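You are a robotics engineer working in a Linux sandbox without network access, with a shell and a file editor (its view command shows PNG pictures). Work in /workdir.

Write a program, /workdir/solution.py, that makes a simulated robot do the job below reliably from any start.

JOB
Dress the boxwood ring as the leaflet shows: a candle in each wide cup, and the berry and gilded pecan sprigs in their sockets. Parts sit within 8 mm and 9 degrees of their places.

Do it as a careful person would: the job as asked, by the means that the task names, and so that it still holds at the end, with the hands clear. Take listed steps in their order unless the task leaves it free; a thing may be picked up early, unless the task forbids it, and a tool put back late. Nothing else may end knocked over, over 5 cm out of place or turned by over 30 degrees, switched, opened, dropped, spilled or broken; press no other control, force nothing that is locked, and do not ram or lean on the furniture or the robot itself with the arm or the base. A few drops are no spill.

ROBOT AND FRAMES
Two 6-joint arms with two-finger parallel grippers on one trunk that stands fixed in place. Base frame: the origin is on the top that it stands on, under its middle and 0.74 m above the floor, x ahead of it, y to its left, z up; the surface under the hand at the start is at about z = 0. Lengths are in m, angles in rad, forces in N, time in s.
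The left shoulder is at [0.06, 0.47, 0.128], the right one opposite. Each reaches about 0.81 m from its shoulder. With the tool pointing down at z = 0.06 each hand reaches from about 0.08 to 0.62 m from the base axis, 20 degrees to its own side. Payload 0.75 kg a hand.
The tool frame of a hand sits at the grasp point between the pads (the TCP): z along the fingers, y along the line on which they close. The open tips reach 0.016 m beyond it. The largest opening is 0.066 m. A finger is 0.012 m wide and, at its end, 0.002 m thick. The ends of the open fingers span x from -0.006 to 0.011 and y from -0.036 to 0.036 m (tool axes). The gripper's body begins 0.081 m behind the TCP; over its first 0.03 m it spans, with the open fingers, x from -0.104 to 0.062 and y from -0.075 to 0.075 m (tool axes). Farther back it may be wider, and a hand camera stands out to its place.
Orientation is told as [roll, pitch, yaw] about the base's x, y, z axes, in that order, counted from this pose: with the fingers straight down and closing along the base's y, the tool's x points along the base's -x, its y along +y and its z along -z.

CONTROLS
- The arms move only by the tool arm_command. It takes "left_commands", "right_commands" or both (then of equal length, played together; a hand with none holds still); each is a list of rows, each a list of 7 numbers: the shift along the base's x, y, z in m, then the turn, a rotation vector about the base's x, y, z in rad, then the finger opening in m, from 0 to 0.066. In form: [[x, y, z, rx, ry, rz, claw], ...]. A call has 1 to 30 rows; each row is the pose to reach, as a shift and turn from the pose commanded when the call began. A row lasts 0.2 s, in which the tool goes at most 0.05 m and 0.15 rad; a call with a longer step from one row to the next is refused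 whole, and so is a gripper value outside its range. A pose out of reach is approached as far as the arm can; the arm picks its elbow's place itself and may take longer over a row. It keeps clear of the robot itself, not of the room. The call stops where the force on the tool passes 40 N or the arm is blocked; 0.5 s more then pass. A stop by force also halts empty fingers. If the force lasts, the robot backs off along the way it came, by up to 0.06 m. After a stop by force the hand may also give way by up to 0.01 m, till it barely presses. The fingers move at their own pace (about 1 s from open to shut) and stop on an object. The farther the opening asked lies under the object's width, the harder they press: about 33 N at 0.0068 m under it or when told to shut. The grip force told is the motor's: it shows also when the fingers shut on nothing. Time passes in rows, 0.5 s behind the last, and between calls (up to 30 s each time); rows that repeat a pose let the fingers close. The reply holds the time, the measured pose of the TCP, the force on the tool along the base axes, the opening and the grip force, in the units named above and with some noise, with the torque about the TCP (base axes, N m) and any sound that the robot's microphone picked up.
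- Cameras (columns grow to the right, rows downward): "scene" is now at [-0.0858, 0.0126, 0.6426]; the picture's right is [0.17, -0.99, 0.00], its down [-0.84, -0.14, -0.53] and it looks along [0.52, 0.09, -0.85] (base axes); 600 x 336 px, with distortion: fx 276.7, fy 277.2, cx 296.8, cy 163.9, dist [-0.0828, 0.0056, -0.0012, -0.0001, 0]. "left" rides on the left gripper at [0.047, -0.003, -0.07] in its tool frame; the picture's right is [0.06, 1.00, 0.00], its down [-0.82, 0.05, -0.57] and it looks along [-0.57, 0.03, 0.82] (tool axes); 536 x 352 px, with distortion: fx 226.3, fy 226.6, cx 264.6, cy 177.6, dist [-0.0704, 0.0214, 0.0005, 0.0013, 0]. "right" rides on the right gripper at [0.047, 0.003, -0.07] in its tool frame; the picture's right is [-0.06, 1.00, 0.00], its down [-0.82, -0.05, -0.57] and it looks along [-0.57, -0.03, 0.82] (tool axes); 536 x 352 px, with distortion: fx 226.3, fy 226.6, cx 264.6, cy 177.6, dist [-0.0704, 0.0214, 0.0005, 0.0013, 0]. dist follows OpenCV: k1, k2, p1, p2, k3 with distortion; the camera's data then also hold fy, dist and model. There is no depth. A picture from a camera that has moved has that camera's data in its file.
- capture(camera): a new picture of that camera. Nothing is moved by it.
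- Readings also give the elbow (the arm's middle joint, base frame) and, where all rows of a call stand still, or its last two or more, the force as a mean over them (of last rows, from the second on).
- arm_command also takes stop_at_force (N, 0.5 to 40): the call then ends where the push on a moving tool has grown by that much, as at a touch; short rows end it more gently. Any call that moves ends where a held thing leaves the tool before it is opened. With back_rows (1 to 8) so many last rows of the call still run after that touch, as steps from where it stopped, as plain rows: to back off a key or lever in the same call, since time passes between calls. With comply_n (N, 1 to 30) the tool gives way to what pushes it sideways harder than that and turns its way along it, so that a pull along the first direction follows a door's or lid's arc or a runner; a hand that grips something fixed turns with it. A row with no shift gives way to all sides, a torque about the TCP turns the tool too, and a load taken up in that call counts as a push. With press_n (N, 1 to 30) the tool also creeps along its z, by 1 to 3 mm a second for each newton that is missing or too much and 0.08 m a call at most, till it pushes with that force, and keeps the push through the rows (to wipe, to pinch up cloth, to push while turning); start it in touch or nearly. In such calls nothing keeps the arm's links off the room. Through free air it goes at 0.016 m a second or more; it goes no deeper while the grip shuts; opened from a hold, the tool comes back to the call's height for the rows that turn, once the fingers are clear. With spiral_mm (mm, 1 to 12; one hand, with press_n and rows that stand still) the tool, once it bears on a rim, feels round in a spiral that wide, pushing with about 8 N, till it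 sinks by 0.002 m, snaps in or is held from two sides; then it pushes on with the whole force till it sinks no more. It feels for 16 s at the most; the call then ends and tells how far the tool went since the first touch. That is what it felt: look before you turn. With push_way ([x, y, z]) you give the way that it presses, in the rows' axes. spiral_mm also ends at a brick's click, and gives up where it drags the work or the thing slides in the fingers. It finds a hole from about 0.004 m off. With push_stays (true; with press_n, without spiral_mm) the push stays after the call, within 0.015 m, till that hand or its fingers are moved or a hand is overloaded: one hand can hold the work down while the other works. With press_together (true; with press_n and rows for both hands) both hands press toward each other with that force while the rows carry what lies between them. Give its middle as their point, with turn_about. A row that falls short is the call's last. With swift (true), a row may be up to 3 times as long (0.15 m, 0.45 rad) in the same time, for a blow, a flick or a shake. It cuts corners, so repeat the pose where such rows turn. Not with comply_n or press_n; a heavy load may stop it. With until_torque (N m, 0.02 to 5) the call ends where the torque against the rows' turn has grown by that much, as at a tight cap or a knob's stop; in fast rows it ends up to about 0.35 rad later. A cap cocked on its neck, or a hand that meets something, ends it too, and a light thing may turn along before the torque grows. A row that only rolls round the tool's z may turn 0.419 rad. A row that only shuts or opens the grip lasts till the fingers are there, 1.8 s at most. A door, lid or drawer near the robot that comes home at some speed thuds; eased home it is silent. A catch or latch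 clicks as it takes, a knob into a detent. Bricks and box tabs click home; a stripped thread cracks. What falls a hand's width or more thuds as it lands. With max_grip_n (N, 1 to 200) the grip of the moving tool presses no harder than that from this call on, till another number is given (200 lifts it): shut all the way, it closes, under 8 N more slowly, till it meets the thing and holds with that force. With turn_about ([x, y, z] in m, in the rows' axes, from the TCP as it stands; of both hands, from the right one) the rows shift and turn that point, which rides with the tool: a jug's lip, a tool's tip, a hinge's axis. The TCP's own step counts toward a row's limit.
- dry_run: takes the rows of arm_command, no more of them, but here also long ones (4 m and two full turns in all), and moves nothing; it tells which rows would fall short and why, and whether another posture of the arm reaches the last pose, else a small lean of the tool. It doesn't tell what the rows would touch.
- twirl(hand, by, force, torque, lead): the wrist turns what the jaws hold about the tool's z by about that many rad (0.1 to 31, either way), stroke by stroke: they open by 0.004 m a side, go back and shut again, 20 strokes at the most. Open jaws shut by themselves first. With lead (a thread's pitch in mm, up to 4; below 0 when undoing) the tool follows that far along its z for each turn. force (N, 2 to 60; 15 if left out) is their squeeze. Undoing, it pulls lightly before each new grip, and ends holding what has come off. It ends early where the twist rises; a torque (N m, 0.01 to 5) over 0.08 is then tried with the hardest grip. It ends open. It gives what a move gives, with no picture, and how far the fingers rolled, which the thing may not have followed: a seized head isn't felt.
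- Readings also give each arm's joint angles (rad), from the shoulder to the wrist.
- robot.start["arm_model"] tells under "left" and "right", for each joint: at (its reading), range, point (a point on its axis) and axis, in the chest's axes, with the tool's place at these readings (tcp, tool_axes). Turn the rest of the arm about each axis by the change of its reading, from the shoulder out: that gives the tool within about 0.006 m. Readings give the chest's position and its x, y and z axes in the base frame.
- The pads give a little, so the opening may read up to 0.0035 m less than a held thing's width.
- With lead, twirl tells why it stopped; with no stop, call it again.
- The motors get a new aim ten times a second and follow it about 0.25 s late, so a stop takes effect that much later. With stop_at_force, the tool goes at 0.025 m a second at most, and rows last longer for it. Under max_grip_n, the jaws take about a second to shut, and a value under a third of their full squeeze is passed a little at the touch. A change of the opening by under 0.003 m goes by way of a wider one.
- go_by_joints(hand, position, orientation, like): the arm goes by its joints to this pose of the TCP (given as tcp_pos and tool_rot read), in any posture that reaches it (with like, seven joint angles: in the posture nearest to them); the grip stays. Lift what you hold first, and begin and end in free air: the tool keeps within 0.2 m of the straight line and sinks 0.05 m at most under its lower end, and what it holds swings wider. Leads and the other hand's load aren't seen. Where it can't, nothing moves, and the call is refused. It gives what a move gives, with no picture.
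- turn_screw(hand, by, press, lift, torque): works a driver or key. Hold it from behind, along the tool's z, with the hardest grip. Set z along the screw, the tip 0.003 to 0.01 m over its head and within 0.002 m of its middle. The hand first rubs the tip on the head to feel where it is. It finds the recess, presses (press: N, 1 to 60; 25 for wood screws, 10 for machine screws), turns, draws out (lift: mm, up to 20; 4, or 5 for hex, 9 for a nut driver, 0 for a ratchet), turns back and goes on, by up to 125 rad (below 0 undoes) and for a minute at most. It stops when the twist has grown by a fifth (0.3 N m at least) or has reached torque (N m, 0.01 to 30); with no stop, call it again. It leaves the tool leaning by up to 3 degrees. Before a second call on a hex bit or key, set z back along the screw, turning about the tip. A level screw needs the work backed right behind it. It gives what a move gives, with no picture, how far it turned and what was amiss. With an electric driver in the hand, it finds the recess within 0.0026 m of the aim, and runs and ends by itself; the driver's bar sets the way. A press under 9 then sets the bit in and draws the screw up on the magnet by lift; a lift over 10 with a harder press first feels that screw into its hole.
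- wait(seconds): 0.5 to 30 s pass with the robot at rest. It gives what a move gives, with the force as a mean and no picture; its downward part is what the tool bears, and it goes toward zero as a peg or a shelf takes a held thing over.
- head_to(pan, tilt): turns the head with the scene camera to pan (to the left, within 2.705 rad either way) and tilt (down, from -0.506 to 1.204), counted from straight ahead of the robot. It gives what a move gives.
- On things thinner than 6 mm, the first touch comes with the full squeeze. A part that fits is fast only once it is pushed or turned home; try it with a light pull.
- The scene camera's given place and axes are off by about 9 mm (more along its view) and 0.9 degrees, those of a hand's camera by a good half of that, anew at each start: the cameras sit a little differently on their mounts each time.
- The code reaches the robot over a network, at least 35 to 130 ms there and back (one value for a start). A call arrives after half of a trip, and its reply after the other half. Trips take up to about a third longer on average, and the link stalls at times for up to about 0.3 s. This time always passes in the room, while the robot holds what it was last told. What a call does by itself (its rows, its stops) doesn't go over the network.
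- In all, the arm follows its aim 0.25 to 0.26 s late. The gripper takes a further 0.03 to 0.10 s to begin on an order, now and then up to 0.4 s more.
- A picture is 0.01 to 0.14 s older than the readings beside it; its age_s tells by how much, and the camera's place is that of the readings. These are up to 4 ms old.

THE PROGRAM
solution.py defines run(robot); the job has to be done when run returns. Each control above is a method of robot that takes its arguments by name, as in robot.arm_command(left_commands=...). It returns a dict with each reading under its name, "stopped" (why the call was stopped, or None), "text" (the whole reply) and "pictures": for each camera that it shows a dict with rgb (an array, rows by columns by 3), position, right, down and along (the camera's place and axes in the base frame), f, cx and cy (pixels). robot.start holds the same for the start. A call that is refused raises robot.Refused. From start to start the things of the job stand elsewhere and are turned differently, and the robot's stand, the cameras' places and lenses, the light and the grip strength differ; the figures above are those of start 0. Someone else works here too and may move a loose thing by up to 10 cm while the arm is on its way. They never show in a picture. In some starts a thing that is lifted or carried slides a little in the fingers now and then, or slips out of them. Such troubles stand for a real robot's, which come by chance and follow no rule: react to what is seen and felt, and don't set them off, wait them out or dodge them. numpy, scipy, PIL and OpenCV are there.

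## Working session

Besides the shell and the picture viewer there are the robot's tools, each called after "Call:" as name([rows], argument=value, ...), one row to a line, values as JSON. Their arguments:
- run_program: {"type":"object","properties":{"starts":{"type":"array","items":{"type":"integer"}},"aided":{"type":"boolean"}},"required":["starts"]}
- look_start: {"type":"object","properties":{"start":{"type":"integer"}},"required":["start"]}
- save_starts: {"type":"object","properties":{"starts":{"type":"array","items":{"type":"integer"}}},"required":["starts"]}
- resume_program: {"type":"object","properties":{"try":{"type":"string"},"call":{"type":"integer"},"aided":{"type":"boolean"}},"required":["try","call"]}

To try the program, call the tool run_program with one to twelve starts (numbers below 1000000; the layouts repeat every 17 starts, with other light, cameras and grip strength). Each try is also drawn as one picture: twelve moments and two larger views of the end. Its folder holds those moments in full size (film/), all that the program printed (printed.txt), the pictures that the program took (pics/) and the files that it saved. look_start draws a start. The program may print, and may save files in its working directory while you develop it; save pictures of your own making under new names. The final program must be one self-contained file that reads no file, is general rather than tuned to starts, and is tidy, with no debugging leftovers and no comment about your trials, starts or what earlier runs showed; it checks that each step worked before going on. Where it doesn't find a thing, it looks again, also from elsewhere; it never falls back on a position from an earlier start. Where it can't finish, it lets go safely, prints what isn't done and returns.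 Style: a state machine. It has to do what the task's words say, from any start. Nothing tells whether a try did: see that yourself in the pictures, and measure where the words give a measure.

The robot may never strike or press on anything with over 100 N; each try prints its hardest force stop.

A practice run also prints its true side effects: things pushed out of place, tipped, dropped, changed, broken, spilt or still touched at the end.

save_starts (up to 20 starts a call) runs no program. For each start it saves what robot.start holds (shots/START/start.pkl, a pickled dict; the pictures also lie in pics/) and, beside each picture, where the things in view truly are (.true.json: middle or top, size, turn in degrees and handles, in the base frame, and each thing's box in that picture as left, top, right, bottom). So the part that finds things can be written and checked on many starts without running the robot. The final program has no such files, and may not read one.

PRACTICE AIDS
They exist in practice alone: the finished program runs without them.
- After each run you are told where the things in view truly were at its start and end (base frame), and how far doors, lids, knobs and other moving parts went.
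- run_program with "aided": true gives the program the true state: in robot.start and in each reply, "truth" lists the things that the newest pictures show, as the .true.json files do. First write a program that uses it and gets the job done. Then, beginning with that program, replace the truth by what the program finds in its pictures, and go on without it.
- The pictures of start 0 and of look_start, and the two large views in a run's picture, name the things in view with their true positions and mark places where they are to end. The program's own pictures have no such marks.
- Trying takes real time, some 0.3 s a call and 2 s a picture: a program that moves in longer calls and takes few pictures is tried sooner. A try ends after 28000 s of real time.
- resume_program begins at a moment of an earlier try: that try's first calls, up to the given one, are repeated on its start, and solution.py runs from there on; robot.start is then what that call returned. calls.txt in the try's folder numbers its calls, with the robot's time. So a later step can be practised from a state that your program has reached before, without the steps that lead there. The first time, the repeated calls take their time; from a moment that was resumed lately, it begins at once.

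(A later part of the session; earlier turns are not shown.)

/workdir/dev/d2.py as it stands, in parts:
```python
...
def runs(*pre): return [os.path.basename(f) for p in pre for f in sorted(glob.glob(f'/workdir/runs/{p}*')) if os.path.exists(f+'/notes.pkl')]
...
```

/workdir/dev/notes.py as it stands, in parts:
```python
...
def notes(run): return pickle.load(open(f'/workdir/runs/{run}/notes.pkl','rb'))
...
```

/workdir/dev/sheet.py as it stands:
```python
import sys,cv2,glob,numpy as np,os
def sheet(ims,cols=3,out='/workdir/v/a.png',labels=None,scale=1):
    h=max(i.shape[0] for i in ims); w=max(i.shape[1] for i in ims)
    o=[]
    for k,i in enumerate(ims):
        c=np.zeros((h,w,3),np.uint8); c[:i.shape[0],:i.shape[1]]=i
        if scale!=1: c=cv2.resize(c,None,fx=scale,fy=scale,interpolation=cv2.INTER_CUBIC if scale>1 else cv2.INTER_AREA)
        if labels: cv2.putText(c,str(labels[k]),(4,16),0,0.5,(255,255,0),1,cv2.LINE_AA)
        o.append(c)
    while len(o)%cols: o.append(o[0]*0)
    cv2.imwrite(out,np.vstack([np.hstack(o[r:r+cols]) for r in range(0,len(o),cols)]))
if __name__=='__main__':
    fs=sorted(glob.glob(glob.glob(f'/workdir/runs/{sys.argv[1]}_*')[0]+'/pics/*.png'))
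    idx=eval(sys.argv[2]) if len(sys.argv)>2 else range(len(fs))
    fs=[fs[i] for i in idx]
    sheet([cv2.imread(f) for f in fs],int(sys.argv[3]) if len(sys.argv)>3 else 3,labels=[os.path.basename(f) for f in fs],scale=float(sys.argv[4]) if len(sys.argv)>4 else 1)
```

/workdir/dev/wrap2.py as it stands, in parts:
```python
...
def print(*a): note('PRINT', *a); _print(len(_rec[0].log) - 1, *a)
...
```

```bash
cd /workdir/dev; cat parts/45_seeing.py parts/47_survey.py parts/50_plan.py
```

```text
# ---------------------------------------------------------------- seeing the parts

PROFILE = {BERRY: [(0.052, 0.0146), (0.06, 0.0176), (0.0705, 0.009)],
           PECAN: [(0.036, 0.002), (0.04, 0.0055), (0.046, 0.0085), (0.058, 0.01), (0.0665, 0.009), (0.071, 0.007),
                   (0.077, 0.001)],
           CANDLE: [(0.0, 0.0085), (0.003, 0.0105), (0.084, 0.0104), (0.094, 0.0037)]}
NUT_OFFSET, NUT_SPLAY = 0.0063, 0.09
STEM = [(0.0, 0.0012), (0.0038, 0.0032), (0.018, 0.0032)]
WICK = [(0.094, 0.0007), (0.1015, 0.0007)]


def ramp(values, low, high):
    return np.clip((values - low) / (high - low), 0, 1)


def paleness(rgb):
    """How much whiter than the table each bright pixel is."""
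    red, _, blue = np.moveaxis(cv2.GaussianBlur(rgb, (0, 0), 0.6) + 6, 2, 0)
    wood = (red > 1.25 * blue) & (red > 70)
    if not wood.any():
        return np.zeros_like(red)
    return np.log(blue / red / np.median((blue / red)[wood])) * ramp(red / np.median(red[wood]), 0.45, 0.6)


def colour_of(rgb, kind):
    """How much each pixel has the red of the berries, the gold of the pecans or the ivory of the candles."""
    red, green, blue = np.moveaxis(cv2.GaussianBlur(rgb, (0, 0), 0.6) + 6, 2, 0)
    if kind == BERRY:
        return ramp(green / red, 0.55, 0.4) * ramp(red, 25, 50)
    if kind == PECAN:
        return ramp(blue / green, 0.55, 0.4) * ramp(red / green, 1.0, 1.15) * ramp(green / red, 0.4, 0.5)
    return ramp(paleness(rgb), 0.04, 0.18)


def shades(rgb):
    """Brightness and two hues, on a scale where a step is the same in light and in shadow."""
    return np.log(rgb + 25) @ np.float32([(0.5, 2, 0.7), (0.5, -2, 0.7), (0.5, 0, -1.4)])


def edge_field(shade):
    """Each pixel's edge direction as a doubled-angle vector, of length near 1 on a clear edge."""
    across, down = (ndimage.gaussian_filter(shade, (0.8, 0.8, 0), order=order) for order in ((0, 1, 0), (1, 0, 0)))
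    energy = (across ** 2 + down ** 2).sum(2)
    field = np.dstack([(across ** 2 - down ** 2).sum(2), 2 * (across * down).sum(2)])
    return field / (0.7 * energy + 0.7 * cv2.GaussianBlur(energy, (0, 0), 2.0) + 0.0005)[..., None]


def silhouette(view, part, profile, count, nuts=range(3)):
    """Points round the outline of a turned shape: heights, offsets from the axis and picture normals."""
    side = unit(np.cross(part.axis, view.eye - part.foot))
    spokes = heading(np.linspace(0, 2 * np.pi, 24, endpoint=False))[:, :2] @ [side, np.cross(part.axis, side)]
    mesh = np.array([(height, *spoke * radius) for height, radius in profile for spoke in spokes])
    if profile is PROFILE[PECAN]:
        ways = [(0, *turn(part.axis * nut * 2 * np.pi / 3) @ part.spoke) for nut in nuts]
        mesh = np.vstack([mesh + (NUT_OFFSET + NUT_SPLAY * mesh[:, :1]) * way for way in ways])
    pixels = view.project(part.at(mesh[:, :1]) + mesh[:, 1:])
    hull = cv2.convexHull(pixels.astype(np.float32), returnPoints=False).ravel()
    hull = np.append(hull, hull[0])
    steps = np.diff(pixels[hull], axis=0)
    run = np.append(0, np.cumsum(length(steps) + 1e-9))
    spots = (np.arange(count) + 0.5) / count * run[-1]
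    points = np.column_stack([np.interp(spots, run, column) for column in mesh[hull].T])
    along = unit(steps)[np.searchsorted(run, spots) - 1]
    return points[:, :1], points[:, 1:], np.column_stack([along[:, 1], -along[:, 0]])


class Matcher:
    """Fits parts of one kind to a picture, by their outline and by the colour of a sprig's head."""

    def __init__(self, view, kind):
        self.view, self.kind, self.colour = view, kind, colour_of(view.rgb, kind)
        self.shade = shades(view.rgb)
        self.edges = edge_field(self.shade)

    def outline(self, part, feet, axes, profile, count, nuts=range(3)):
        heights, offsets, normals = silhouette(self.view, part, profile, count, nuts)
        pixels = self.view.project(feet[:, None] + axes[:, None] * heights + offsets)
        doubled = np.column_stack([normals[:, 0] ** 2 - normals[:, 1] ** 2, 2 * normals.prod(1)])
        weights = np.where(heights[:, 0] < profile[0][0] + 0.004, 2.5, 1.0)
        return ((sample(self.edges, pixels) * doubled).sum(2) * self.view.shows(pixels)) @ weights / weights.sum()

    def unevenness(self, feet, axes, heights):
        shade = sample(self.shade, self.view.project(feet[:, None] + axes[:, None] * heights[:, None]))
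        return ramp(length(np.diff(shade, axis=1)).max(1), 0.2, 0.6)

    def head(self, part, feet, axes):
        heights, offsets, _ = silhouette(self.view, part, PROFILE[self.kind], 28)
        pixels = self.view.project(feet[:, None] + axes[:, None] * heights + offsets)
        middle = pixels.mean(1, keepdims=True)
        return sum(weight * sample(self.colour, middle + (pixels - middle) * scale).mean(1) for scale, weight in
                   ((0.35, 0.2), (0.7, 0.4), (0.9, 0.4), (1.1, -0.4), (1.3, -0.4))) * self.view.shows(middle[:, 0])

    def scores(self, part, feet, axes):
        """How well poses near the part's match in its lower and in its upper portion."""
        sunk = {STOCK: BLOCK_TOP - BLOCK_FLOOR, SEATED: SEAT_DEPTH}.get(part.place)
        if self.kind == CANDLE:
            if sunk:
                body = self.outline(part, feet, axes, [(sunk, GIRTH[CANDLE] / 2)] + PROFILE[CANDLE][2:], 90)
            else:
                body = (self.outline(part, feet, axes, PROFILE[CANDLE], 90)
                        - 0.2 * self.unevenness(feet, axes, np.linspace(0.002, 0.03, 8)))
            return np.array([body, body + 0.15 * self.outline(part, feet, axes, WICK, 12)])
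        head = self.head(part, feet, axes)
        if self.kind == PECAN and length(part.foot - self.view.eye) < 0.3:
            head = 0.7 * head + 0.3 * sum(self.outline(part, feet, axes, PROFILE[PECAN], 30, [nut]) for nut in range(3))
        if sunk:
            return np.array([head, head])
        return np.array([self.outline(part, feet, axes, STEM, 40)
                         - 0.2 * self.unevenness(feet, axes, np.linspace(0.002, 0.014, 5)), head])

    def refine(self, part, moves):
        """A random search that narrows in on the best match."""
        dice, best, found = np.random.default_rng(0), np.zeros(len(moves)), part
        size = (200 * len(moves), len(moves))
        steps = dice.normal(size=size) * 1.5
        for _ in range(8):
            trials = np.vstack([best, best + steps])
            feet, axes = np.hsplit(trials @ np.array(moves) + [*part.foot, *part.axis], 2)
            merits = self.scores(found, feet, unit(axes)).mean(0) - 0.006 * length(trials) ** 2
            pick = merits.argmax()
            best = trials[pick]
            found = max((found.posed(feet[pick], unit(axes[pick]), spin) for spin in (0, -0.06, 0.06)),
                        key=lambda each: self.match(each).mean())
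            steps = dice.normal(size=size) * (dice.random(size) < 0.45) * 10 ** dice.uniform(-1.3, 0.4, (size[0], 1))
        return merits[pick], found

    def fit(self, part, moves):
        """The part at its best match, and both scores. Each move is a likely shift of its foot and axis."""
        spins = np.radians(range(0, 120, 20 if self.kind == PECAN else 120))
        fits = [self.refine(part.posed(part.foot, part.axis, spin), moves) for spin in spins]
        found = max(fits, key=lambda fit: fit[0])[1]
        return found, self.match(found)

    def match(self, part):
        return self.scores(part, part.foot[None], part.axis[None])[:, 0]

    def blobs(self, height):
        """Spots at this height where a patch of the kind's colour stands out."""
        size = 0.4 * GIRTH[self.kind] * self.view.focal[0] / self.view.eye[2]
        patch = cv2.GaussianBlur(self.colour, (0, 0), 0.7 * size) - cv2.GaussianBlur(self.colour, (0, 0), 2 * size)
        peaks = (patch == ndimage.maximum_filter(patch, int(2 * size) | 1)) & (patch > 0.17)
        return self.view.on_level(np.argwhere(peaks)[:, ::-1], height)


def shifts(directions, spread):
    return [(*way * spread, 0, 0, 0) for way in directions]


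def swings(directions, spread, height):
    """Tilts of a part about the point at this height on it."""
    return [(*-way * spread * height, *way * spread) for way in directions]



def slides(part, eye):
    """How a held part may lie otherwise than thought: tilted about either end, and nearer to the eye or farther."""
    top = part.at(0.09 if part.kind == CANDLE else GRIP_HEIGHT[part.kind])
    height = length(top - part.foot)
    side = unit(np.cross(part.axis, part.foot - eye))
    across = [np.cross(side, part.axis), side]
    low, high = part.foot - eye, top - eye
    high = high * np.clip((low @ part.axis) / (high @ part.axis), 0.5, 2.5)
    return swings(across, 0.06, height) + swings(across, 0.04, 0) + [(*0.02 * low, *0.02 * (high - low) / height)]

# ---------------------------------------------------------------- the view from the head

class Head:
    """The scene camera and its calibration."""

    def __init__(self, robot, belief):
        self.robot, self.belief, self.slots, self.told = robot, belief, ["scene mount"], frame()
        belief.assume(self.slots[0], 0, [0.007, 0.007, 0.012] + [0.012] * 3)

    def camera(self, belief=None):
        return self.told @ nudge((belief or self.belief)[self.slots[0]])

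    def look(self):
        view = View(self.robot.capture(camera="scene")["pictures"]["scene"])
        self.told = view.pose
        return view.seen_from(self.camera())

    def align(self, view, seen, true):
        """Refines the calibration with a point that a view showed in one place and that truly is in another."""
        pixel = view.project(seen)
        self.belief.adopt(self.belief.given(
            self.slots, lambda belief: (view.seen_from(self.camera(belief)).project(true) - pixel) / 1.5)[0])


def find_leaflet(view):
    """The middle and the turn of the leaflet's lower front edge, or None."""
    white = ramp(paleness(view.rgb), 0.2, 0.35)
    middles = level_grid(np.arange(0.25, 0.63, 0.005), np.arange(-0.24, 0.25, 0.02), 0.0).reshape(-1, 3)
    best = (0.35, None)
    for yaw in np.arange(-0.45, 0.46, 0.03):
        edge = middles[:, None] + np.linspace(-1, 1, 15)[:, None] * heading(yaw + np.pi / 2) * LEAFLET_HALF
        rise = sum(sense * sample(white, view.project(edge + sense * 0.008 * heading(yaw))) for sense in (1, -1))
        rise = rise.mean(1)
        if rise.max() > best[0]:
            best = (rise.max(), frame(middles[rise.argmax()], turn(UP * yaw)))
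    return best[1]


def find_ring(view, seated, yaw):
    """The ring's place, by its foliage, and its turn near a given one, by its seats and their parts; or None."""
    red, green, blue = np.moveaxis(cv2.GaussianBlur(view.rgb, (0, 0), 0.8) + 6, 2, 0)
    dark = ramp(red / np.median(red), 0.7, 0.45) * ramp(green / blue, 1.0, 1.12)
    colours = {kind: colour_of(view.rgb, kind) for kind in (BERRY, PECAN, CANDLE)}
    cell = 0.002
    grid = level_grid(np.arange(-0.1, 0.62, cell), np.arange(-0.36, 0.36, cell), 0.015)
    radius = cell * length(np.moveaxis(np.mgrid[-70:71, -70:71], 0, -1))
    band = np.abs(radius - SEAT_CIRCLE) < 0.036
    rest = ~band & (radius < 0.14)
    foliage = sample(np.max([dark, colours[BERRY], colours[PECAN]], 0), view.project(grid))
    match = cv2.filter2D(foliage, -1, band / band.sum() - rest / rest.sum())
    if match.max() < 0.5:
        return None
    centre = grid.reshape(-1, 3)[match.argmax(), :2]
    spokes = heading(np.linspace(0, 2 * np.pi, 12, endpoint=False))

    def votes(ring):
        total = 0
        for seat, mouth in enumerate(seats_of(ring)):
            kind, rise, reach = (KIND_AT[seat], 0.04, 0.01) if seat in seated else (PECAN, -0.003, RIM_OUTER[seat])
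            total += reach * sample(colours[kind], view.project(mouth + UP * rise + 0.85 * reach * spokes)).sum()
        return total

    return max((np.array([*centre, yaw + change]) for change in np.radians(np.arange(-60, 60))), key=votes)


def block_around(view, foot):
    """The share of a foot's near surroundings that is of the blocks' wood, which is redder than the table."""
    red, green, blue = np.moveaxis(cv2.GaussianBlur(view.rgb, (0, 0), 0.8) + 6, 2, 0)
    hue = red / green / np.median((red / green)[red > 1.25 * blue])
    wood = ramp(hue, 1.02, 1.05) * ramp(hue, 1.4, 1.3) * ramp(blue / green, 0.45, 0.55)
    spokes = heading(bearing(view.eye - foot) + np.linspace(-1.5, 1.5, 12))
    return sample(wood, view.project([*foot[:2], BLOCK_TOP] + 0.019 * spokes)).mean()


def find_standing(view, kind):
    """The parts of a kind that stand in a block, the clearest first."""
    matcher = Matcher(view, kind)
    fits = [matcher.fit(Part(kind, [x, y, BLOCK_FLOOR], STOCK), shifts(LEVEL, 0.006))
            for x, y, _ in matcher.blobs(BLOCK_FLOOR + GRIP_HEIGHT[kind]) if -0.05 < x < 0.62 and abs(y) < SIDE_LIMIT]
    found = []
    for part, scores in sorted(fits, key=lambda fit: -fit[1][0]):
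        if (scores[0] > 0.45 and block_around(view, part.foot) > 0.55
                and all(length(part.foot - other.foot) > 0.04 for other in found)):
            found.append(part)
    return found


# ---------------------------------------------------------------- keeping clear

SIDE_LIMIT, BACK_LIMIT = 0.59, 0.68
STAND_OFF, LIFT, HOVER = 0.09, 0.035, 0.05
AZIMUTHS = np.radians([*range(-168, -144, 4), *range(-144, 144, 8), *range(144, 169, 4)])
BODY_POINTS = np.array(list(itertools.product((-0.03, 0.02, 0.062), np.linspace(-0.075, 0.075, 7), (-0.081,)))
                       + list(itertools.product((-0.03, 0.05), (-0.075, 0, 0.075), (-0.125,)))
                       + list(itertools.product((-0.07, -0.106), (-0.03, 0.03), (-0.081, -0.14)))
                       + [(0.047, 0, -0.064), (0.06, 0, -0.072), (0.07, 0, -0.095)])
FINGER_POINTS = np.array([(0.003 + side * wide, thick * outer, z) for side in (-1, 1) for outer in (0, 1)
                          for wide, thick, z in [(0.006, 0.002, 0.016), (0.009, 0.009, 0.0), (0.013, 0.015, -0.015),
                                                 (0.019, 0.025, -0.035), (0.025, 0.038, -0.06)]])


def hand_points(width):
    fingers = FINGER_POINTS + [0, width / 2, 0]
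    return np.vstack([fingers, fingers * [1, -1, 1], BODY_POINTS])


def to_segments(points, starts, ends):
    """Distances, points by segments."""
    span = ends - starts
    offset = points[:, None] - starts
    share = np.clip((offset * span).sum(2) / (span * span).sum(1), 0, 1)
    return length(offset - share[..., None] * span)


def to_drum(points, centre, radius, height):
    side, top = length(points[:, :2] - centre[:2]) - radius, points[:, 2] - height
    return np.hypot(np.maximum(side, 0), np.maximum(top, 0)) + np.minimum(np.maximum(side, top), 0)


class Room:
    """What stands on the table, and ways for an arm that keep clear of it."""

    def __init__(self, belief, arms):
        self.belief, self.arms = belief, arms
        self.parts, self.block_spots = [], []
        self.leaflet = None

    def to_fixtures(self, points):
        gaps = [SIDE_LIMIT - points[:, 1], np.maximum(SIDE_LIMIT + points[:, 1], points[:, 2] - 0.3),
                BACK_LIMIT - points[:, 0], to_drum(points, np.zeros(2), 0.055, 0.06),
                to_segments(points, np.zeros((1, 3)), np.array([[-0.1, 0, 0.64]]))[:, 0] - 0.03]
        if self.leaflet is not None:
            x, y, z = carry(inverse(self.leaflet), points).T
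            gaps.append(np.max([0.93 * (0.35 * z - x) - 0.005, np.abs(y) - LEAFLET_HALF - 0.02, z - LEAFLET_TOP], 0))
        return np.min(gaps, 0)

    def to_things(self, points, ignore=None):
        gaps = [points[:, 2] + 0.006] + [to_drum(points, spot, 0.045, BLOCK_TOP - 0.004) for spot in self.block_spots]
        gaps += [part.distance(points) for part in self.parts if part is not ignore]
        if "ring" in self.belief.slots:
            ring = self.belief["ring"]
            band = np.abs(length(points[:, :2] - ring[:2]) - SEAT_CIRCLE) - 0.03
            gaps.append(np.maximum(band, points[:, 2] - RING_TOP + 0.004))
            gaps += [to_drum(points, seat, radius, RIM_HEIGHT) for seat, radius in zip(seats_of(ring), RIM_OUTER)]
        return np.min(gaps, 0)

    def to_robot(self, arm, q, width, places, hand):
        """The gap of a hand to its own arm, to the zone kept free round that arm's base, and to the other arm."""
        tips = np.array(list(itertools.product((-0.018, 0.018), np.linspace(-1, 1, 5) * (width / 2 + 0.027), (0.016,))))
        other = next(each for each in self.arms if each is not arm)
        joints, tool = other.chain(other.q)
        return min(to_drum(hand, arm.shoulder, 0.07, 0.165).min(), to_drum(hand, arm.shoulder, 0.115, 0.025).min(),
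                   to_drum(carry(arm.forward(q), tips), arm.shoulder, 0.075, 0.09).min(),
                   to_segments(hand, places[1:2], places[2:3]).min() - 0.045,
                   to_segments(hand, places[2:3], places[3:4]).min() - 0.035,
                   (to_segments(hand, joints[[2, 4]], np.array([joints[4], tool[:3, 3]])) - [0.08, 0.13]).min())

    def clearance(self, arm, q, width, ignore=None, hold=None):
        """The least gap between the arm, its hand or the part that it holds and anything else."""
        true = q + arm.error()
        places, tool = arm.chain(true)
        hand = carry(tool, hand_points(width))
        forearm = np.vstack([np.linspace(places[2], places[4], 5), places[4] + 0.06 * tool[:3, 2]])
        upper = frame(arm.shoulder, turn(arm.axes[0] * true[0]) @ turn(arm.axes[1] * true[1]))
        elbow = carry(upper, list(itertools.product((-0.02, 0.08), (-0.055, 0.055), (0.305,))))
        gaps = [self.to_fixtures(hand).min() - 0.008, self.to_fixtures(forearm).min() - 0.035,
                self.to_fixtures(elbow).min() - 0.006, self.to_things(hand, ignore).min(),
                self.to_robot(arm, q, width, places, hand)]
        if hold is not None:
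            load = hold.carried(tool).at(np.array([[0.0], [0.03]]))
            gaps += [self.to_things(load).min() - 0.011, self.to_fixtures(load).min() - 0.02,
                     to_drum(load, arm.shoulder, 0.085, 0.165).min()]
        return min(gaps)

    def gap_at(self, arm, poses, width, ignore=None):
        """The least clearance over these poses of the tool; below zero where one is out of reach."""
        joints = [arm.joints_for(pose, spare=0.04) for pose in poses]
        if any(q is None for q in joints) or np.abs(np.diff(joints, axis=0)).max(initial=0) > 1.2:
            return -1.0
        return min(self.clearance(arm, q, width, ignore) for q in joints)

    def best_azimuth(self, arm, hold, part, width):
        """The merit and the azimuth of the best way to hold a part where it is; the merit is -1 if none is free."""
        outward, rise = bearing(part.foot - arm.shoulder), HOVER if part.place == SEATED else LIFT
        changes = [bearing(part.axis) - outward] if part.axis[2] < 0.8 else AZIMUTHS
        choices = []
        for change in changes:
            pose = tool_for(hold, part, outward + change)
            poses = [behind(pose, STAND_OFF), behind(pose, STAND_OFF / 2), behind(pose, 0.02), pose, above(pose, rise)]
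            gap = self.gap_at(arm, poses, width, part)
            if gap > 0.001:
                sight = np.linspace(carry(above(pose, 0.025), arm.mount[:3, 3]), part.at(0.02), 8)
                seen = min([other.distance(sight).min() for other in self.parts if other is not part] + [0.015])
                choices.append((0.03 + min(gap, 0.016) + 0.5 * seen - 0.0015 * min(change ** 2, 9), outward + change))
        best = (-1.0, outward)
        for merit, azimuth in sorted(choices, reverse=True):
            if merit > best[0]:
                pose = tool_for(hold, part, azimuth)
                best = max(best, (merit + 3 * min(arm.leeway(behind(pose, STAND_OFF), pose) - 0.007, 0), azimuth))
        return best

    def route(self, arm, goal, hold=None):
        """Joint angles that lead to the goal through free air."""
        def gap(q):
            return self.clearance(arm, q, max(arm.width, arm.claw), hold=hold)

        ends = [(arm.forward(q)[:3, 3], gap(q)) for q in (arm.q, goal)]

        def free(a, b, margin):
            for q in np.linspace(a, b, int(np.abs((b - a) * [3, 3, 2, 1, 1, 0.7]).max() / 0.08) + 3)[1:]:
                spot = arm.forward(q)[:3, 3]
                if gap(q) < min(margin, *(room - 0.003 + 7 * margin * length(spot - end) for end, room in ends)):
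                    return False
            return True

        def exits(q, margin):
            poses = [above(behind(arm.forward(q + arm.error()), back), rise) for rise, back in
                     ((0.05, 0), (0, 0.06), (0.03, 0.03), (0.1, 0), (0, 0.12), (-0.06, 0.15))]
            return [[]] + [[out] for out in map(arm.joints_for, poses) if out is not None and free(q, out, margin)]

        hubs = [arm.joints_for(frame(arm.shoulder + out * heading(swing) + UP * 0.11, leaning(swing, 0.2)))
                for swing in np.array([arm.q[0], (arm.q[0] + goal[0]) / 2, goal[0], 0.2, 0.7]) * arm.sign
                for out in (0.34, 0.42)]
        hubs = [[]] + [[np.append(q[:5], (arm.q[5] + goal[5]) / 2)] for q in hubs if q is not None]
        for margin in (0.02, 0.01, 0.004):
            if free(arm.q, goal, margin):
                return [goal]
            ways = [[arm.q, *first, *hub, *last, goal] for first, hub, last in
                    itertools.product(exits(arm.q, margin), hubs, exits(goal, margin))]
            for way in sorted(ways, key=lambda way: length(np.diff(way, axis=0)).sum())[:200]:
                if all(free(a, b, margin) for a, b in zip(way, way[1:])):
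                    return way[1:]
        raise Setback(f"no free way for the {arm.side} arm")
```

```bash
cd /workdir/dev; cat parts/60_job.py
```

```text
# ---------------------------------------------------------------- the job

HEAD_POSES = [(0.0, 1.05), (0.45, 1.05), (-0.45, 1.05), (0.0, 0.8), (0.0, 1.2)]
RING_VIEWS = [(1.1, 0.3, 0.3), (0.0, 0.1, 0.25), (0.5, 0.35, 0.22), (1.0, 0.55, 0.24), (1.6, 0.1, 0.24),
              (2.2, 0.3, 0.25)]
PICK_ROOM, RELEASE_ROOM = 0.014, 0.01
MOST_SETBACKS = 14


class Job:
    """The state machine: each state is a method that gives the next state, or None at the end."""

    def __init__(self, robot):
        self.robot, self.belief = robot, Belief()
        self.arms = [Arm(robot, side, self.belief) for side in ("right", "left")]
        self.head, self.room = Head(robot, self.belief), Room(self.belief, self.arms)
        self.seated, self.uncalibrated = {}, []
        self.arm, self.part, self.seat, self.hold = self.arms[0], None, None, None
        self.pick_azimuth = self.place_azimuth = 0.0
        self.holding = False
        self.setbacks = self.vain_looks = self.misses = 0

    def run(self):
        state = self.prepare
        while state:
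            try:
                state = state()
            except (Setback, self.robot.Refused) as trouble:
                print(f"{state.__name__}: {trouble}")
                self.setbacks += 1
                state = self.recover if self.setbacks < MOST_SETBACKS else self.give_up
        for kind in ORDER:
            if self.empty_seats(kind):
                print(f"Not done: {len(self.empty_seats(kind))} of 3 seats lack their {kind}.")

    # ---- states

    def prepare(self):
        """Clears the head's view and measures each hand's camera against its fingers."""
        self.look_from_head()
        for self.arm in self.arms:
            self.park()
            any(measure_fingers(self.arm, self.arm.look()) for _ in range(2))
        return self.survey

    def survey(self):
        """Finds the ring and the parts that are still to be set."""
        view = self.look_from_head()
        known = self.belief["ring"] if "ring" in self.belief.slots else None
        ring = find_ring(view, self.seated, 0.0 if known is None else known[2])
        if ring is None:
            self.vain_looks += 1
            raise Setback("the ring is not in view")
        if known is None or length(ring[:2] - known[:2]) > 0.025 or abs(ring[2] - known[2]) > 0.25:
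            self.belief.assume("ring", ring, [0.012, 0.012, 0.07])
            self.uncalibrated = list(self.arms) if known is None else self.uncalibrated or [self.arm]
        elif not self.uncalibrated and not self.seated:
            self.head.align(view, [*ring[:2], 0.015], [*known[:2], 0.015])
            view = view.seen_from(self.head.camera())
        self.take_stock(view)
        if self.uncalibrated:
            return self.calibrate
        return self.carry_over if self.holding else self.choose

    def calibrate(self):
        """Measures the ring and the errors of the arms' joints, by looking at the seats from several sides."""
        while self.uncalibrated:
            arm = self.arm = self.uncalibrated[-1]
            good = 0
            for azimuth, lean, distance in RING_VIEWS:
                pose = (frame([*self.belief["ring"][:2], 0.04], leaning(azimuth * arm.sign, lean))
                        @ frame(distance * np.array([0.26, 0, -0.966]) - arm.mount[:3, 3]))
                if self.room.gap_at(arm, [pose], arm.claw) > 0.02:
                    self.travel(pose)
                    good += bool(self.track_ring(arm.look(), 0.07, int(np.clip(6 - len(self.seated), 1, 4))))
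            if good < 2:
                raise Setback(f"the {arm.side} hand's camera does not find the seats")
            self.uncalibrated.pop()
            self.park()
        return self.survey

    def choose(self):
        """Chooses the next seat in the leaflet's order, and a part and an arm for it."""
        kind = next((kind for kind in ORDER if self.empty_seats(kind)), None)
        if kind is None:
            return None
        parts = [part for part in self.room.parts if part.kind == kind and part not in self.seated.values()]
        if not parts:
            self.vain_looks += 1
            raise Setback(f"no {kind} is in view")
        self.vain_looks = 0
        self.arm = min(self.arms, key=lambda arm: length(parts[0].foot - arm.shoulder))
        self.arm.grip(GIRTH[kind] + PICK_ROOM)
        self.seat = max(self.empty_seats(kind), key=lambda seat: length(self.place_in(seat).foot - self.arm.shoulder))
        self.plan_pick(parts)
        return self.inspect

    def inspect(self):
        """Looks at the part from close by, and settles how to take it."""
        self.travel(behind(self.pick_pose(), STAND_OFF))
        self.sight_part(0.008)
        self.plan_pick([self.part])
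        return self.approach

    def approach(self):
        self.travel(behind(self.pick_pose(), STAND_OFF))
        self.sight_part(0.004)
        self.arm.settle(behind(self.pick_pose(), STAND_OFF / 2), tolerance=0.003)
        self.sight_part(0.003)
        self.arm.settle(self.pick_pose(), tolerance=0.002)
        self.sight_part(0.002)
        self.arm.settle(self.pick_pose())
        if length(self.arm.miss(self.pick_pose())) > 0.006:
            raise Setback(f"the fingers do not get round the {self.part.kind}")
        return self.grasp

    def grasp(self):
        arm, part = self.arm, self.part
        hold = part.carried(inverse(arm.tool()))
        arm.grip(0)
        if not -0.005 < arm.width - GIRTH[part.kind] < 0.003:
            raise Setback(f"the fingers did not shut on the {part.kind}")
        self.hold = hold.carried(frame([0, -hold.grip_point[1], 0]))
        self.holding, self.misses = True, 0
        self.room.parts.remove(part)
        arm.glide(above(arm.tool(), LIFT), 0.008)
        self.sight_hold(arm.look())
        return self.carry_over

    def carry_over(self):
        merit, azimuth = self.room.best_azimuth(self.arm, self.hold, self.place_in(self.seat),
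                                                GIRTH[self.part.kind] + RELEASE_ROOM)
        if merit > -1:
            self.place_azimuth = azimuth
        self.travel(self.place_pose(HOVER))
        return self.line_up

    def line_up(self):
        """Brings the part's lower end just over the mouth of its seat, seeing both in the same pictures."""
        arm = self.arm
        for height, reach in ((HOVER, 0.025), (SEAT_DEPTH + 0.014, 0.012)):
            arm.settle(self.place_pose(height), self.hold.foot, 0.003)
            view = arm.look()
            self.sight_hold(view)
            mouth, share = find_mouth(view, self.belief["ring"], self.seat, reach)
            note('mouth', (mouth - seats_of(self.belief["ring"])[self.seat]) * 1e3, share)
            if share > 0.3:
                self.belief.loosen("ring", np.array([1, 1, 10]) * length(mouth - self.mouth()) / 3)
                note('agreed', measure_ring(arm, view, {self.seat: mouth}, 1))
            elif height < HOVER:
                self.belief.loosen("ring", [0.012, 0.012, 0.07])
                self.uncalibrated = [arm]
                raise Setback("the seat is not where it was")
        arm.settle(self.place_pose(SEAT_DEPTH + 0.004), self.hold.foot)
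        return self.insert

    def insert(self):
        arm = self.arm
        for height in (0.011, -0.002):
            arm.glide(self.place_pose(height), 0.004)
            self.check_hold()
            note('ins', height, arm.miss(self.place_pose(height), self.hold.foot) * 1e3, arm.force)
            arm.look()  # DEV
            if arm.miss(self.place_pose(height), self.hold.foot)[2] > 0.0055:
                self.misses += 1
                arm.glide(above(arm.tool(), 0.02))
                if self.misses % 4 == 0:
                    raise Setback(f"the {self.part.kind} does not go into its seat")
                return self.line_up
        return self.release

    def release(self):
        arm, placed = self.arm, self.place_in(self.seat)
        arm.grip(GIRTH[placed.kind] + RELEASE_ROOM)
        self.holding = False
        self.seated[self.seat] = placed
        self.room.parts.append(placed)
        self.back_off()
        return self.verify

    def verify(self):
        placed = self.seated[self.seat]
        found, scores = Matcher(self.arm.look(), placed.kind).fit(placed, swings(LEVEL, 0.05, 0) + shifts([UP], 0.002))
        note('ver', self.seat, (found.grip_point - placed.grip_point) * 1e3, scores)
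        if scores[0] < 0.4 or length(found.grip_point - placed.grip_point) > 0.008:
            del self.seated[self.seat]
            raise Setback(f"the {placed.kind} does not stand in its seat")
        self.park()
        return self.survey

    def recover(self):
        """Takes the hand out of the way, with what it still holds."""
        self.holding = self.holding and self.has_part()
        if not self.holding and self.arm.claw == 0:
            self.arm.grip(GIRTH[self.part.kind] + PICK_ROOM)
        self.back_off()
        self.park()
        return self.survey

    def give_up(self):
        """Puts a held part back where it came from, and clears the hand."""
        for step in (self.put_back, lambda: self.arm.grip(OPEN), self.back_off, self.park):
            try:
                step()
            except (Setback, self.robot.Refused) as trouble:
                print(f"give_up: {trouble}")
            self.holding = False

    # ---- seeing

    def look_from_head(self):
        pan, tilt = HEAD_POSES[self.vain_looks % len(HEAD_POSES)]
        self.robot.head_to(pan=pan, tilt=tilt)
        view = self.head.look()
        leaflet = find_leaflet(view)
        if leaflet is not None:
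            self.room.leaflet = leaflet
        return view

    def take_stock(self, view):
        """Renews the list of parts; one that is missing from the view is taken to be where it was."""
        parts = list(self.seated.values())
        for kind in ORDER:
            count = len(self.empty_seats(kind)) - (self.holding and self.part.kind == kind)
            found = find_standing(view, kind) if count else []
            hidden = [part for part in self.room.parts if part.kind == kind and part.place == STOCK
                      and all(length(part.foot - other.foot) > 0.04 for other in found)]
            parts += (found + hidden)[:count]
            note('stock', kind[0], len(found), count)
        self.room.parts = parts
        self.room.block_spots += [part.foot for part in parts if part.place == STOCK
                                  and all(length(part.foot - spot) > 0.03 for spot in self.room.block_spots)]

    def track_ring(self, view, reach, least):
        """Refines the ring's place and the arm's calibration; tells which seats were seen."""
        ring, slack = self.belief["ring"], 0.0025 + reach / 20
        rims = RimMap(view, ring, reach)
        seen = rims.best_ring(ring[2] + np.linspace(-4, 4, 9) * reach, reach, slack)
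        agreed = measure_ring(self.arm, view, rims.mouths(seen, range(9), slack + 0.002), least)
        note('ring', agreed, (seen - ring) * [1e3, 1e3, 57], self.belief['ring'] * [1e3, 1e3, 57.3])
        return agreed

    def sight_part(self, spread):
        """Measures where the chosen part stands; its neighbours in the block move with it."""
        part = self.part
        found, scores = Matcher(self.arm.look(), part.kind).fit(part, shifts(LEVEL, spread) + shifts([UP], 0.001))
        shift = found.foot - part.foot
        note('part', shift * 1e3, scores, found.foot * 1e3)
        if scores[0] < 0.42:
            self.room.parts.remove(part)
            raise Setback(f"the {part.kind} is not where it was")
        for other in [each for each in self.room.parts if each.place == STOCK and length(each.foot - part.foot) < 0.17]:
            other.foot = other.foot + shift

    def sight_hold(self, view):
        """Measures how the part lies in the fingers."""
        self.check_hold()
        tool = self.arm.tool()
        part, matcher = self.hold.carried(tool), Matcher(view, self.hold.kind)
        before = matcher.match(part)
        found, scores = matcher.fit(part, slides(part, view.eye))
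        note('hold', (found.foot - part.foot) * 1e3, np.degrees(found.axis[:2]), before, scores)
        if scores[0] > 0.47 and scores.mean() > before.mean() + 0.04:
            self.hold = found.carried(inverse(tool))

    def has_part(self):
        return self.arm.width > 0.6 * GIRTH[self.part.kind]

    def check_hold(self):
        if not self.has_part():
            raise Setback(f"the {self.part.kind} has slipped out")

    # ---- planning and moving

    def empty_seats(self, kind):
        return [seat for seat in range(9) if KIND_AT[seat] == kind and seat not in self.seated]

    def place_in(self, seat):
        return Part(KIND_AT[seat], seats_of(self.belief["ring"])[seat] - UP * SEAT_DEPTH, SEATED)

    def mouth(self):
        return seats_of(self.belief["ring"])[self.seat]

    def pick_pose(self):
        return tool_for(self.hold, self.part, self.pick_azimuth)

    def place_pose(self, height):
        return above(tool_for(self.hold, self.place_in(self.seat), self.place_azimuth), height)

    def plan_pick(self, parts):
        """Finds the part and the grip that leave the most room, both where it is and at its seat."""
        kind, plans = parts[0].kind, []
        for lean, higher in GRIPS[kind]:
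            hold = hold_of(kind, lean, higher)
            place = self.room.best_azimuth(self.arm, hold, self.place_in(self.seat), GIRTH[kind] + RELEASE_ROOM)
            for part in parts if place[0] > -1 else []:
                pick = self.room.best_azimuth(self.arm, hold, part, GIRTH[kind] + PICK_ROOM)
                merit = min(pick[0], place[0]) - 0.02 * abs(lean - 0.52) - 0.3 * higher
                if pick[0] > -1:
                    plans.append((merit, part, hold, pick[1], place[1]))
            if any(plan[0] > 0.04 for plan in plans):
                break
        if not plans:
            raise Setback(f"there is no free way to take a {kind}")
        _, self.part, self.hold, self.pick_azimuth, self.place_azimuth = max(plans, key=lambda plan: plan[0])
        note('plan', self.seat, _ * 1e3, np.arctan2(-self.hold.axis[0], -self.hold.axis[2]), length(self.hold.foot - PAD) * 1e3, np.degrees([self.pick_azimuth, self.place_azimuth]))

    def travel(self, pose):
        goal = self.arm.joints_for(pose)
        if goal is None:
            raise Setback(f"a pose is beyond the {self.arm.side} arm's reach")
        self.arm.follow(self.room.route(self.arm, goal, self.hold if self.holding else None))
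        if length(self.arm.miss(pose)) > 0.02:
            raise Setback(f"the {self.arm.side} arm did not arrive")

    def back_off(self):
        """Leaves the things on the table: upward with a part, else backward along the fingers."""
        tool = self.arm.tool()
        if tool[2, 3] < 0.12:
            poses = [above(tool, distance / 2) if self.holding else behind(tool, distance)
                     for distance in STAND_OFF * np.array([1, 0.75, 0.5, 0.25])]
            self.arm.glide(next((pose for pose in poses if self.arm.joints_for(pose) is not None), tool))

    def put_back(self):
        if self.holding and self.has_part():
            self.back_off()
            self.travel(above(self.pick_pose(), LIFT))
            self.arm.settle(above(self.pick_pose(), SEAT_DEPTH + 0.002), self.hold.foot)
            self.arm.glide(self.pick_pose(), 0.004)

    def park(self):
        self.travel(frame([0.37, -0.44 * self.arm.sign, 0.25], leaning(0, 0.2)))
        self.arm.reset_aim()


def run(robot):
    Job(robot).run()
```

```bash
cd /workdir/dev; cat wrap2.py; cat ed.py notes.py res.py events.py; cat d2.py; cat t13.py t15.py
```

```text
# ---- development recorder
import pickle as _pk
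_inner_run = run
class _Rec:
    def __init__(s, robot):
        s._r = robot; s.Refused = robot.Refused
        s.start = {k: v for k, v in robot.start.items() if k != 'truth' or KEEP_TRUTH}
        s.log = [('start', {}, s._pack(robot.start))]
    def _pack(s, r):
        r = dict(r)
        if r.get('pictures'):
            r['pictures'] = {c: dict(p, rgb=cv2.imencode('.png', p['rgb'], [16, 1])[1]) for c, p in r['pictures'].items()}
        return r
    def __getattr__(s, name):
        def call(**kw):
            try: r = getattr(s._r, name)(**kw)
            except s.Refused as e:
                s.log.append((name, kw, str(e))); raise
            s.log.append((name, kw, s._pack(r)))
            return {k: v for k, v in r.items() if k != 'truth' or KEEP_TRUTH}
        return call
KEEP_TRUTH = globals().get('KEEP_TRUTH', False)
_notes = []; _rec = [None]; _print = print
def note(*a): _notes.append((len(_rec[0].log) - 1,) + a)
def print(*a): note('PRINT', *a); _print(len(_rec[0].log) - 1, *a)
_init = Job.__init__
def _keep(s, r): _init(s, r); _rec.append(s)
Job.__init__ = _keep
_look = Arm.look
def _l(s):
    v = _look(s); j = _rec[-1]; d = lambda p: p and (p.kind, p.foot.copy(), p.place, p.axis.copy(), p.spoke.copy())
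    note('_look', s.side, v.pose, s.tool(), d(j.hold), d(j.part), j.seat, j.holding, j.belief['ring'] if 'ring' in j.belief.slots else None, [d(p) for p in j.room.parts], s.error()); return v
Arm.look = _l
_hlook = Head.look
def _hl(s):
    v = _hlook(s); note('_head', v.pose); return v
Head.look = _hl
def run(robot):
    rec = _rec[0] = _Rec(robot)
    try: _inner_run(rec)
    finally:
        _pk.dump(rec.log, open('log.pkl', 'wb')); _pk.dump(_notes, open('notes.pkl', 'wb'))
def sub(f,a,b):
    f=f if '.py' in f else __import__('glob').glob(f'/workdir/dev/parts/{f}*')[0]
    s=open(f).read(); assert s.count(a)==1,(f,a,s.count(a)); open(f,'w').write(s.replace(a,b))
def cut(f,a,b,new):
    f=f if '.py' in f else __import__('glob').glob(f'/workdir/dev/parts/{f}*')[0]
    s=open(f).read(); i=s.index(a); j=s.index(b,i) if b else len(s); open(f,'w').write(s[:i]+new+s[j:])
import sys,pickle,glob,numpy as np
def fmt(x):
    if isinstance(x,np.ndarray): return '['+' '.join(f'{v:.2f}' if abs(x).max()<1.3 else f'{v:.1f}' for v in x.ravel())+']'
    if isinstance(x,float): return f'{x:.3g}'
    return str(x)
def notes(run): return pickle.load(open(f'/workdir/runs/{run}/notes.pkl','rb'))
if __name__=='__main__':
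    lo,hi=(int(sys.argv[2]),int(sys.argv[3])) if len(sys.argv)>3 else (0,1e9)
    for n in notes(sys.argv[1]):
        if n[1][0]!='_' and lo<=n[0]<=hi and (len(sys.argv)<5 or n[1] in sys.argv[4]): print(*map(fmt,n))
from d2 import *
for r in runs(*sys.argv[1:]):
    L=load(r); T=[x[2]['truth'] for x in L if x[0]=='capture' and x[1]['camera']=='scene' and 'truth' in x[2]]
    s=''
    if T:
        T=T[-1]; t=[t for t in T if t['name']=='boxwood ring'][0]; S=seats_of([*t['centre'][:2],np.radians(t['yaw']+90)]); e=[]
        for k,m in zip(KIND_AT,S):
            g=m+UP*(0.027 if k==CANDLE else 0.018); x=min([x for x in T if NAME.get(x['name'])==k]+[dict(centre=[9,9,9],tilt=0)],key=lambda x:length(x['centre']-g)); e.append((length(x['centre']-g)*1e3,x['tilt']))
        s=np.max(e,0).round(1)
    N=notes(r); print(r,len(L),s,'ins',sum(n[1]=='ins' for n in N),[(n[0],n[2][:50]) for n in N if n[1]=='PRINT'][:6])
import sys
from replay import *
def events(name,held=True):
    L=load(name); prev=None; print('==',name)
    for i,(n,kw,r) in enumerate(L):
        if isinstance(r,str): print(i,'REFUSED',r[:200]); continue
        if n=='dry_run': continue
        side='left' if 'left_commands' in kw or kw.get('hand')=='left' else 'right'
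        t=[x for x in r['text'].split('\n') if not x.startswith(('time_s','left_','right_','chest','head pan','left joints allow','right joints allow','stops so far','hardest','taken','every row'))]
        if t: print(i,r.get('time_s'),r.get(side+'_tcp_pos'),[x[-130:] for x in t])
        if 'truth' in r:
            cur={t['name']:t for t in r['truth'] if t['name'] in('boxwood ring','sprig block','candle block','candle ring leaflet')}
            prev=prev or {}
            for k in cur:
                if k in prev and (np.linalg.norm(np.subtract(cur[k]['centre'],prev[k]['centre']))>0.004 or abs(cur[k]['yaw']-prev[k]['yaw'])>2): print(i,'MOVED',k,prev[k]['centre'],prev[k]['yaw'],cur[k]['centre'],cur[k]['yaw'])
                prev[k]=cur[k]
if __name__=='__main__':
    import os
    for f in sorted(glob.glob(f'/workdir/runs/{sys.argv[1]}*')): events(os.path.basename(f))
from data import *
from notes import notes,fmt
import os,time,sys
def runs(*pre): return [os.path.basename(f) for p in pre for f in sorted(glob.glob(f'/workdir/runs/{p}*')) if os.path.exists(f+'/notes.pkl')]
mk=lambda p:p and Part(*p)
class Look:
    def __init__(s,run,L,n):
        s.run,s.L,s.i=run,L,n[0]
        if n[1]=='_head': s.side,s.pose='scene',n[2]
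        else:
            s.side,s.pose,s.tool,h,p,s.seat,s.holding,s.ring,P,s.err=n[2:]; s.hold,s.part,s.parts=mk(h),mk(p),[mk(p) for p in P]
        s.truth=L[s.i][2].get('truth'); s.tags={}
    @property
    def view(s): return View(unpack(s.L[s.i][2])['pictures'][s.side]).seen_from(s.pose)
def looks(run):
    L=load(run); out={}
    for n in notes(run):
        if n[1] in('_look','_head'): out[n[0]]=Look(run,L,n)
        elif n[0] in out: out[n[0]].tags[n[1]]=n[2:]
    return out
def label(im,t,y=14): cv2.putText(im,str(t),(2,y),0,0.45,(255,255,0),1,cv2.LINE_AA); return im
def drawn(v,p):
    out=[]
    for prof in ([PROFILE[p.kind],STEM] if p.kind!=CANDLE else [PROFILE[p.kind],WICK]):
        hh,o,n=silhouette(v,p,prof,50 if prof is PROFILE[p.kind] else 14); out.append(v.project(p.at(hh)+o))
    return np.vstack(out)
from d2 import *
ims=[]
for r,end in eval(sys.argv[1]):
    K=looks(r); idx=[i for i in K if i<=end]; g=max(i for i in idx if 'part' in K[i].tags)
    for i in [i for i in K if i>=g][:6]:
        l=K[i]; v=l.view
        if l.side=='scene': ims.append(crop(v.rgb,(265,130),180,260,1.4)); continue
        p=l.hold.carried(l.tool) if l.holding else l.part
        t=min([t for t in l.truth if t['name'] in NAME],key=lambda t:length(t['centre']-l.tool[:3,3]))
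        m=seats_of(l.ring)[l.seat]+heading(np.linspace(0,6.28,16))*RIM_OUTER[l.seat]
        ims.append(label(label(crop(v.rgb,(265,130),180,260,1.4,[drawn(v,p)[::2],v.project(m)]),f'{r[9:]} {i} tilt {t["tilt"]}'),t['centre'],355))
sheet(ims,6)
from d2 import *
import collections
ims=[]; E=collections.defaultdict(list)
for r in runs(*sys.argv[1:]):
    K=list(looks(r).values())
    for a,l in zip(K,K[1:]):
        if 'part' in a.tags and 'hold' in l.tags and a.part.kind!=CANDLE:
            t=min([t for t in l.truth if t['name'] in NAME],key=lambda t:length(t['centre']-l.tool[:3,3])); kind=a.part.kind
            p,s=Matcher(a.view,kind).fit(Part(kind,[*a.part.foot[:2],0.008],STOCK),shifts(LEVEL,0.003)+shifts([UP],0.001))
            h=p.carried(inverse(a.tool)); h=h.carried(frame([0,-h.grip_point[1],0])).carried(l.tool); v=l.view
            f,sc=Matcher(v,kind).fit(h,slides(h,v.eye)); fw=unit((h.foot-v.eye)*[1,1,0]); F=np.array([fw,np.cross(UP,fw),UP])
            E[kind].append([*F@(f.foot-h.foot)*1e3,(f.foot[2]-t['centre'][2]+0.038)*1e3,(p.foot[2]-0.008)*1e3,*np.degrees(F@f.axis)[:2],t['tilt'],*sc,s[0],(np.degrees(bearing(f.spoke))-t['yaw']+60)%120-60])
            if kind==PECAN: ims.append((abs(F[0]@f.axis),label(crop(v.rgb,v.project(h.at(0.04)),130,170,1.9,[drawn(v,f)]),f"{np.degrees(F@f.axis)[:2].round()} {t['tilt']} {E[kind][-1][-1]:.0f}")))
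sheet([i for _,i in sorted(ims,key=lambda x:-x[0])[:12]],6)
np.set_printoptions(precision=2)
print('dfoot(3) zerr zstock tilt(2) true sc sc s spin')
for k,e in E.items(): print(k,len(e)); print(np.array([np.mean(e,0),np.std(e,0),np.min(e,0),np.max(e,0)]))
```

View /workdir/start0/pics/000_scene.png

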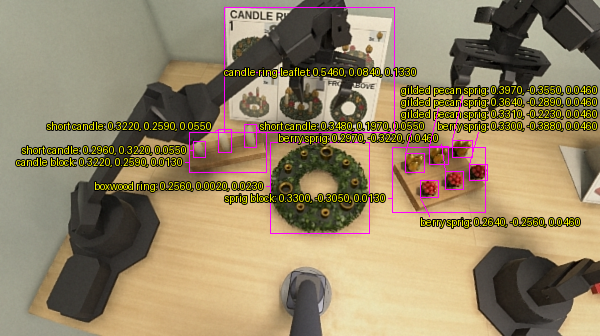

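```bash
cd /workdir/dev; cat > t17.py <<'E'
from d2 import *
import collections
D=collections.defaultdict(list)
for r in runs(*sys.argv[1:]):
    N=notes(r); kind=None
    for n in N:
        if n[1]=='_look' and n[6]: kind=n[6][0]
        if n[1]=='ins': D[kind,n[2]].append([*n[3],*n[4]])
np.set_printoptions(precision=1,suppress=True,linewidth=200)
for k,v in D.items():
    v=np.array(v); print(k,len(v)); print(np.sort(v[:,2])); 
E
python t17.py 016; cat data.py | head -40; cat base.py | head -30
```

```text
('berry sprig', 0.011) 36
[-1.2 -1.1 -1.  -1.  -0.8 -0.6 -0.6 -0.6 -0.6 -0.5 -0.5 -0.5 -0.4 -0.4 -0.2 -0.1 -0.1 -0.   0.   0.1  0.1  0.1  0.2  0.2  0.2  0.4  0.4  0.4  0.6  0.7  0.7  0.9  1.2  1.3  1.6  1.7]
('berry sprig', -0.002) 36
[0.6 0.7 0.8 0.9 0.9 1.1 1.1 1.1 1.3 1.3 1.3 1.4 1.4 1.4 1.5 1.5 1.5 1.6 1.8 1.8 1.8 1.8 1.9 2.  2.  2.  2.  2.2 2.4 2.5 2.5 2.7 2.9 3.  3.  4. ]
('gilded pecan sprig', 0.011) 103
[-2.4 -2.1 -1.7 -1.2 -1.2 -1.1 -1.1 -1.1 -1.1 -1.  -1.  -0.9 -0.8 -0.7 -0.7 -0.7 -0.6 -0.6 -0.5 -0.5 -0.5 -0.4 -0.4 -0.4 -0.3 -0.3 -0.3 -0.3 -0.3 -0.3 -0.3 -0.3 -0.2 -0.2 -0.2 -0.2 -0.1 -0.   0.1
  0.1  0.1  0.1  0.1  0.1  0.2  0.2  0.2  0.3  0.3  0.3  0.3  0.3  0.3  0.3  0.3  0.4  0.4  0.4  0.4  0.5  0.5  0.6  0.6  0.6  0.6  0.6  0.6  0.7  0.7  0.7  0.7  0.7  0.7  0.8  0.8  0.8  0.8  0.9
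  0.9  1.   1.   1.   1.   1.1  1.2  1.2  1.2  1.3  1.3  1.4  1.4  1.5  1.5  1.5  1.7  1.7  1.7  1.9  2.   2.1  2.1  2.7  4.5]
('gilded pecan sprig', -0.002) 102
[-1.  -0.2 -0.   0.3  0.5  0.5  0.6  0.9  0.9  0.9  0.9  0.9  1.2  1.4  1.5  1.6  1.6  1.8  2.1  2.5  2.8  3.9  4.4  4.6  4.7  4.9  4.9  5.   5.1  5.5  5.5  5.6  5.7  5.7  5.7  5.8  5.8  5.9  5.9
  6.   6.   6.   6.1  6.1  6.2  6.2  6.3  6.3  6.3  6.3  6.4  6.4  6.5  6.6  6.6  6.6  6.7  6.8  6.9  7.   7.1  7.1  7.7  7.9  7.9  8.   8.   8.   8.   8.1  8.3  8.3  8.4  8.5  8.5  8.7  8.8  8.8
  8.9  8.9  9.   9.   9.   9.1  9.1  9.2  9.4  9.6  9.7  9.7  9.9  9.9 10.  10.1 10.4 10.7 11.  11.  11.1 11.2 12.4 12.7]
('candle', 0.011) 17
[-1.1 -0.8 -0.7 -0.7 -0.6 -0.5 -0.5 -0.5 -0.3 -0.2 -0.2 -0.1 -0.   0.2  1.7  4.9  6. ]
('candle', -0.002) 16
[-0.1  0.4  0.6  1.1  1.1  1.2  1.2  1.3  1.4  1.5  1.5  1.6  1.6  1.7  1.7  2.4]
from replay import *
from sheet import sheet
globals().update(lib())
np.set_printoptions(precision=4,suppress=True,linewidth=170)
NAME={'berry sprig':BERRY,'gilded pecan sprig':PECAN,'short candle':CANDLE}
_c={}
def view_of(d):
    if d['run'] not in _c: _c.clear(); _c[d['run']]=load(d['run'])
    return View(unpack(_c[d['run']][d['i']][2])['pictures'][d['side']]).seen_from(d['pose'])
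V=pickle.load(open('/workdir/dev/views.pkl','rb'))
def held(d):
    if d['claw']>0.001 or d['width']<0.01: return None
    T=[t for t in d['truth'] if t['name'] in NAME]
    t=min(T,key=lambda t:length(np.array(t['centre'])-d['tool'][:3,3])); return t
def crop(rgb,c,w,h,s,pts=(),cols=((0,255,255),(255,0,255),(0,255,0))):
    M=np.array([[s,0,-(c[0]-w/2)*s],[0,s,-(c[1]-h/2)*s]],float)
    if rgb.ndim==2: rgb=np.dstack([rgb]*3)
    im=cv2.warpAffine(np.clip(rgb[...,::-1],0,255).astype(np.uint8),M,(int(w*s),int(h*s)),flags=cv2.INTER_CUBIC)
    for P,col in zip(pts,cols):
        for p in np.reshape(P,(-1,2)): cv2.circle(im,tuple(np.round((M@[*p,1])*8).astype(int).tolist()),10,col,-1,cv2.LINE_AA,3)
    return im
import numpy as np, pickle, time
from scipy.spatial.transform import Rotation as Rot
DOWN=np.diag([-1.,1.,-1.])
def rpy(r,p,y): return Rot.from_euler('xyz',[r,p,y]).as_matrix()@DOWN
LOG=[]
class Arm:
    def __init__(s,robot,side):
        s.r=robot; s.side=side; s.last=robot.start
        s.p=s.pos().copy(); s.R=s.rot(); s.w=0.066
    def pos(s): return np.array(s.last[s.side+'_tcp_pos'])
    def rot(s): return rpy(*s.last[s.side+'_tool_rot'])
    def move(s,p=None,R=None,w=None,step=0.03,hold=1,quiet=False,**kw):
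        p=s.p if p is None else np.array(p,float); R=s.R if R is None else R; w=s.w if w is None else w
        d=p-s.p; rv=Rot.from_matrix(R@s.R.T).as_rotvec()
        n=int(max(1,np.ceil(np.linalg.norm(d)/step),np.ceil(np.linalg.norm(rv)/0.12)))
        n=min(n,30-hold)
        rows=[[*map(float,d*(i+1)/n),*map(float,rv*(i+1)/n),w] for i in range(n)]
        rows+=[rows[-1]]*hold
        t=time.time()
        s.last=s.r.arm_command(**{s.side+'_commands':rows},**kw)
        s.p=p; s.R=R; s.w=w
        L=s.last
        LOG.append(('move',s.side,p,R,w,{k:v for k,v in L.items() if k!='pictures'}))
        if not quiet: print(s.side,'cmd',p.round(4),'err',((s.pos()-p)*1e3).round(1),np.degrees(Rot.from_matrix(s.rot()@R.T).as_rotvec()).round(1),'F',L[s.side+'_ft_force'],'w',L[s.side+'_width'],L[s.side+'_gripper_force'],L['stopped'],list(L.get('pictures',{})),L['time_s'],round(time.time()-t,1))
        return s.last
def cap(robot,cam,tag=''):
    t=time.time()
    r=robot.capture(camera=cam); LOG.append(('cap',cam,tag,r)); print('cap',sum(l[0]=='cap' for l in LOG)-1,cam,tag,round(time.time()-t,1)); return r
def save(): pickle.dump(LOG,open('log.pkl','wb'))
```

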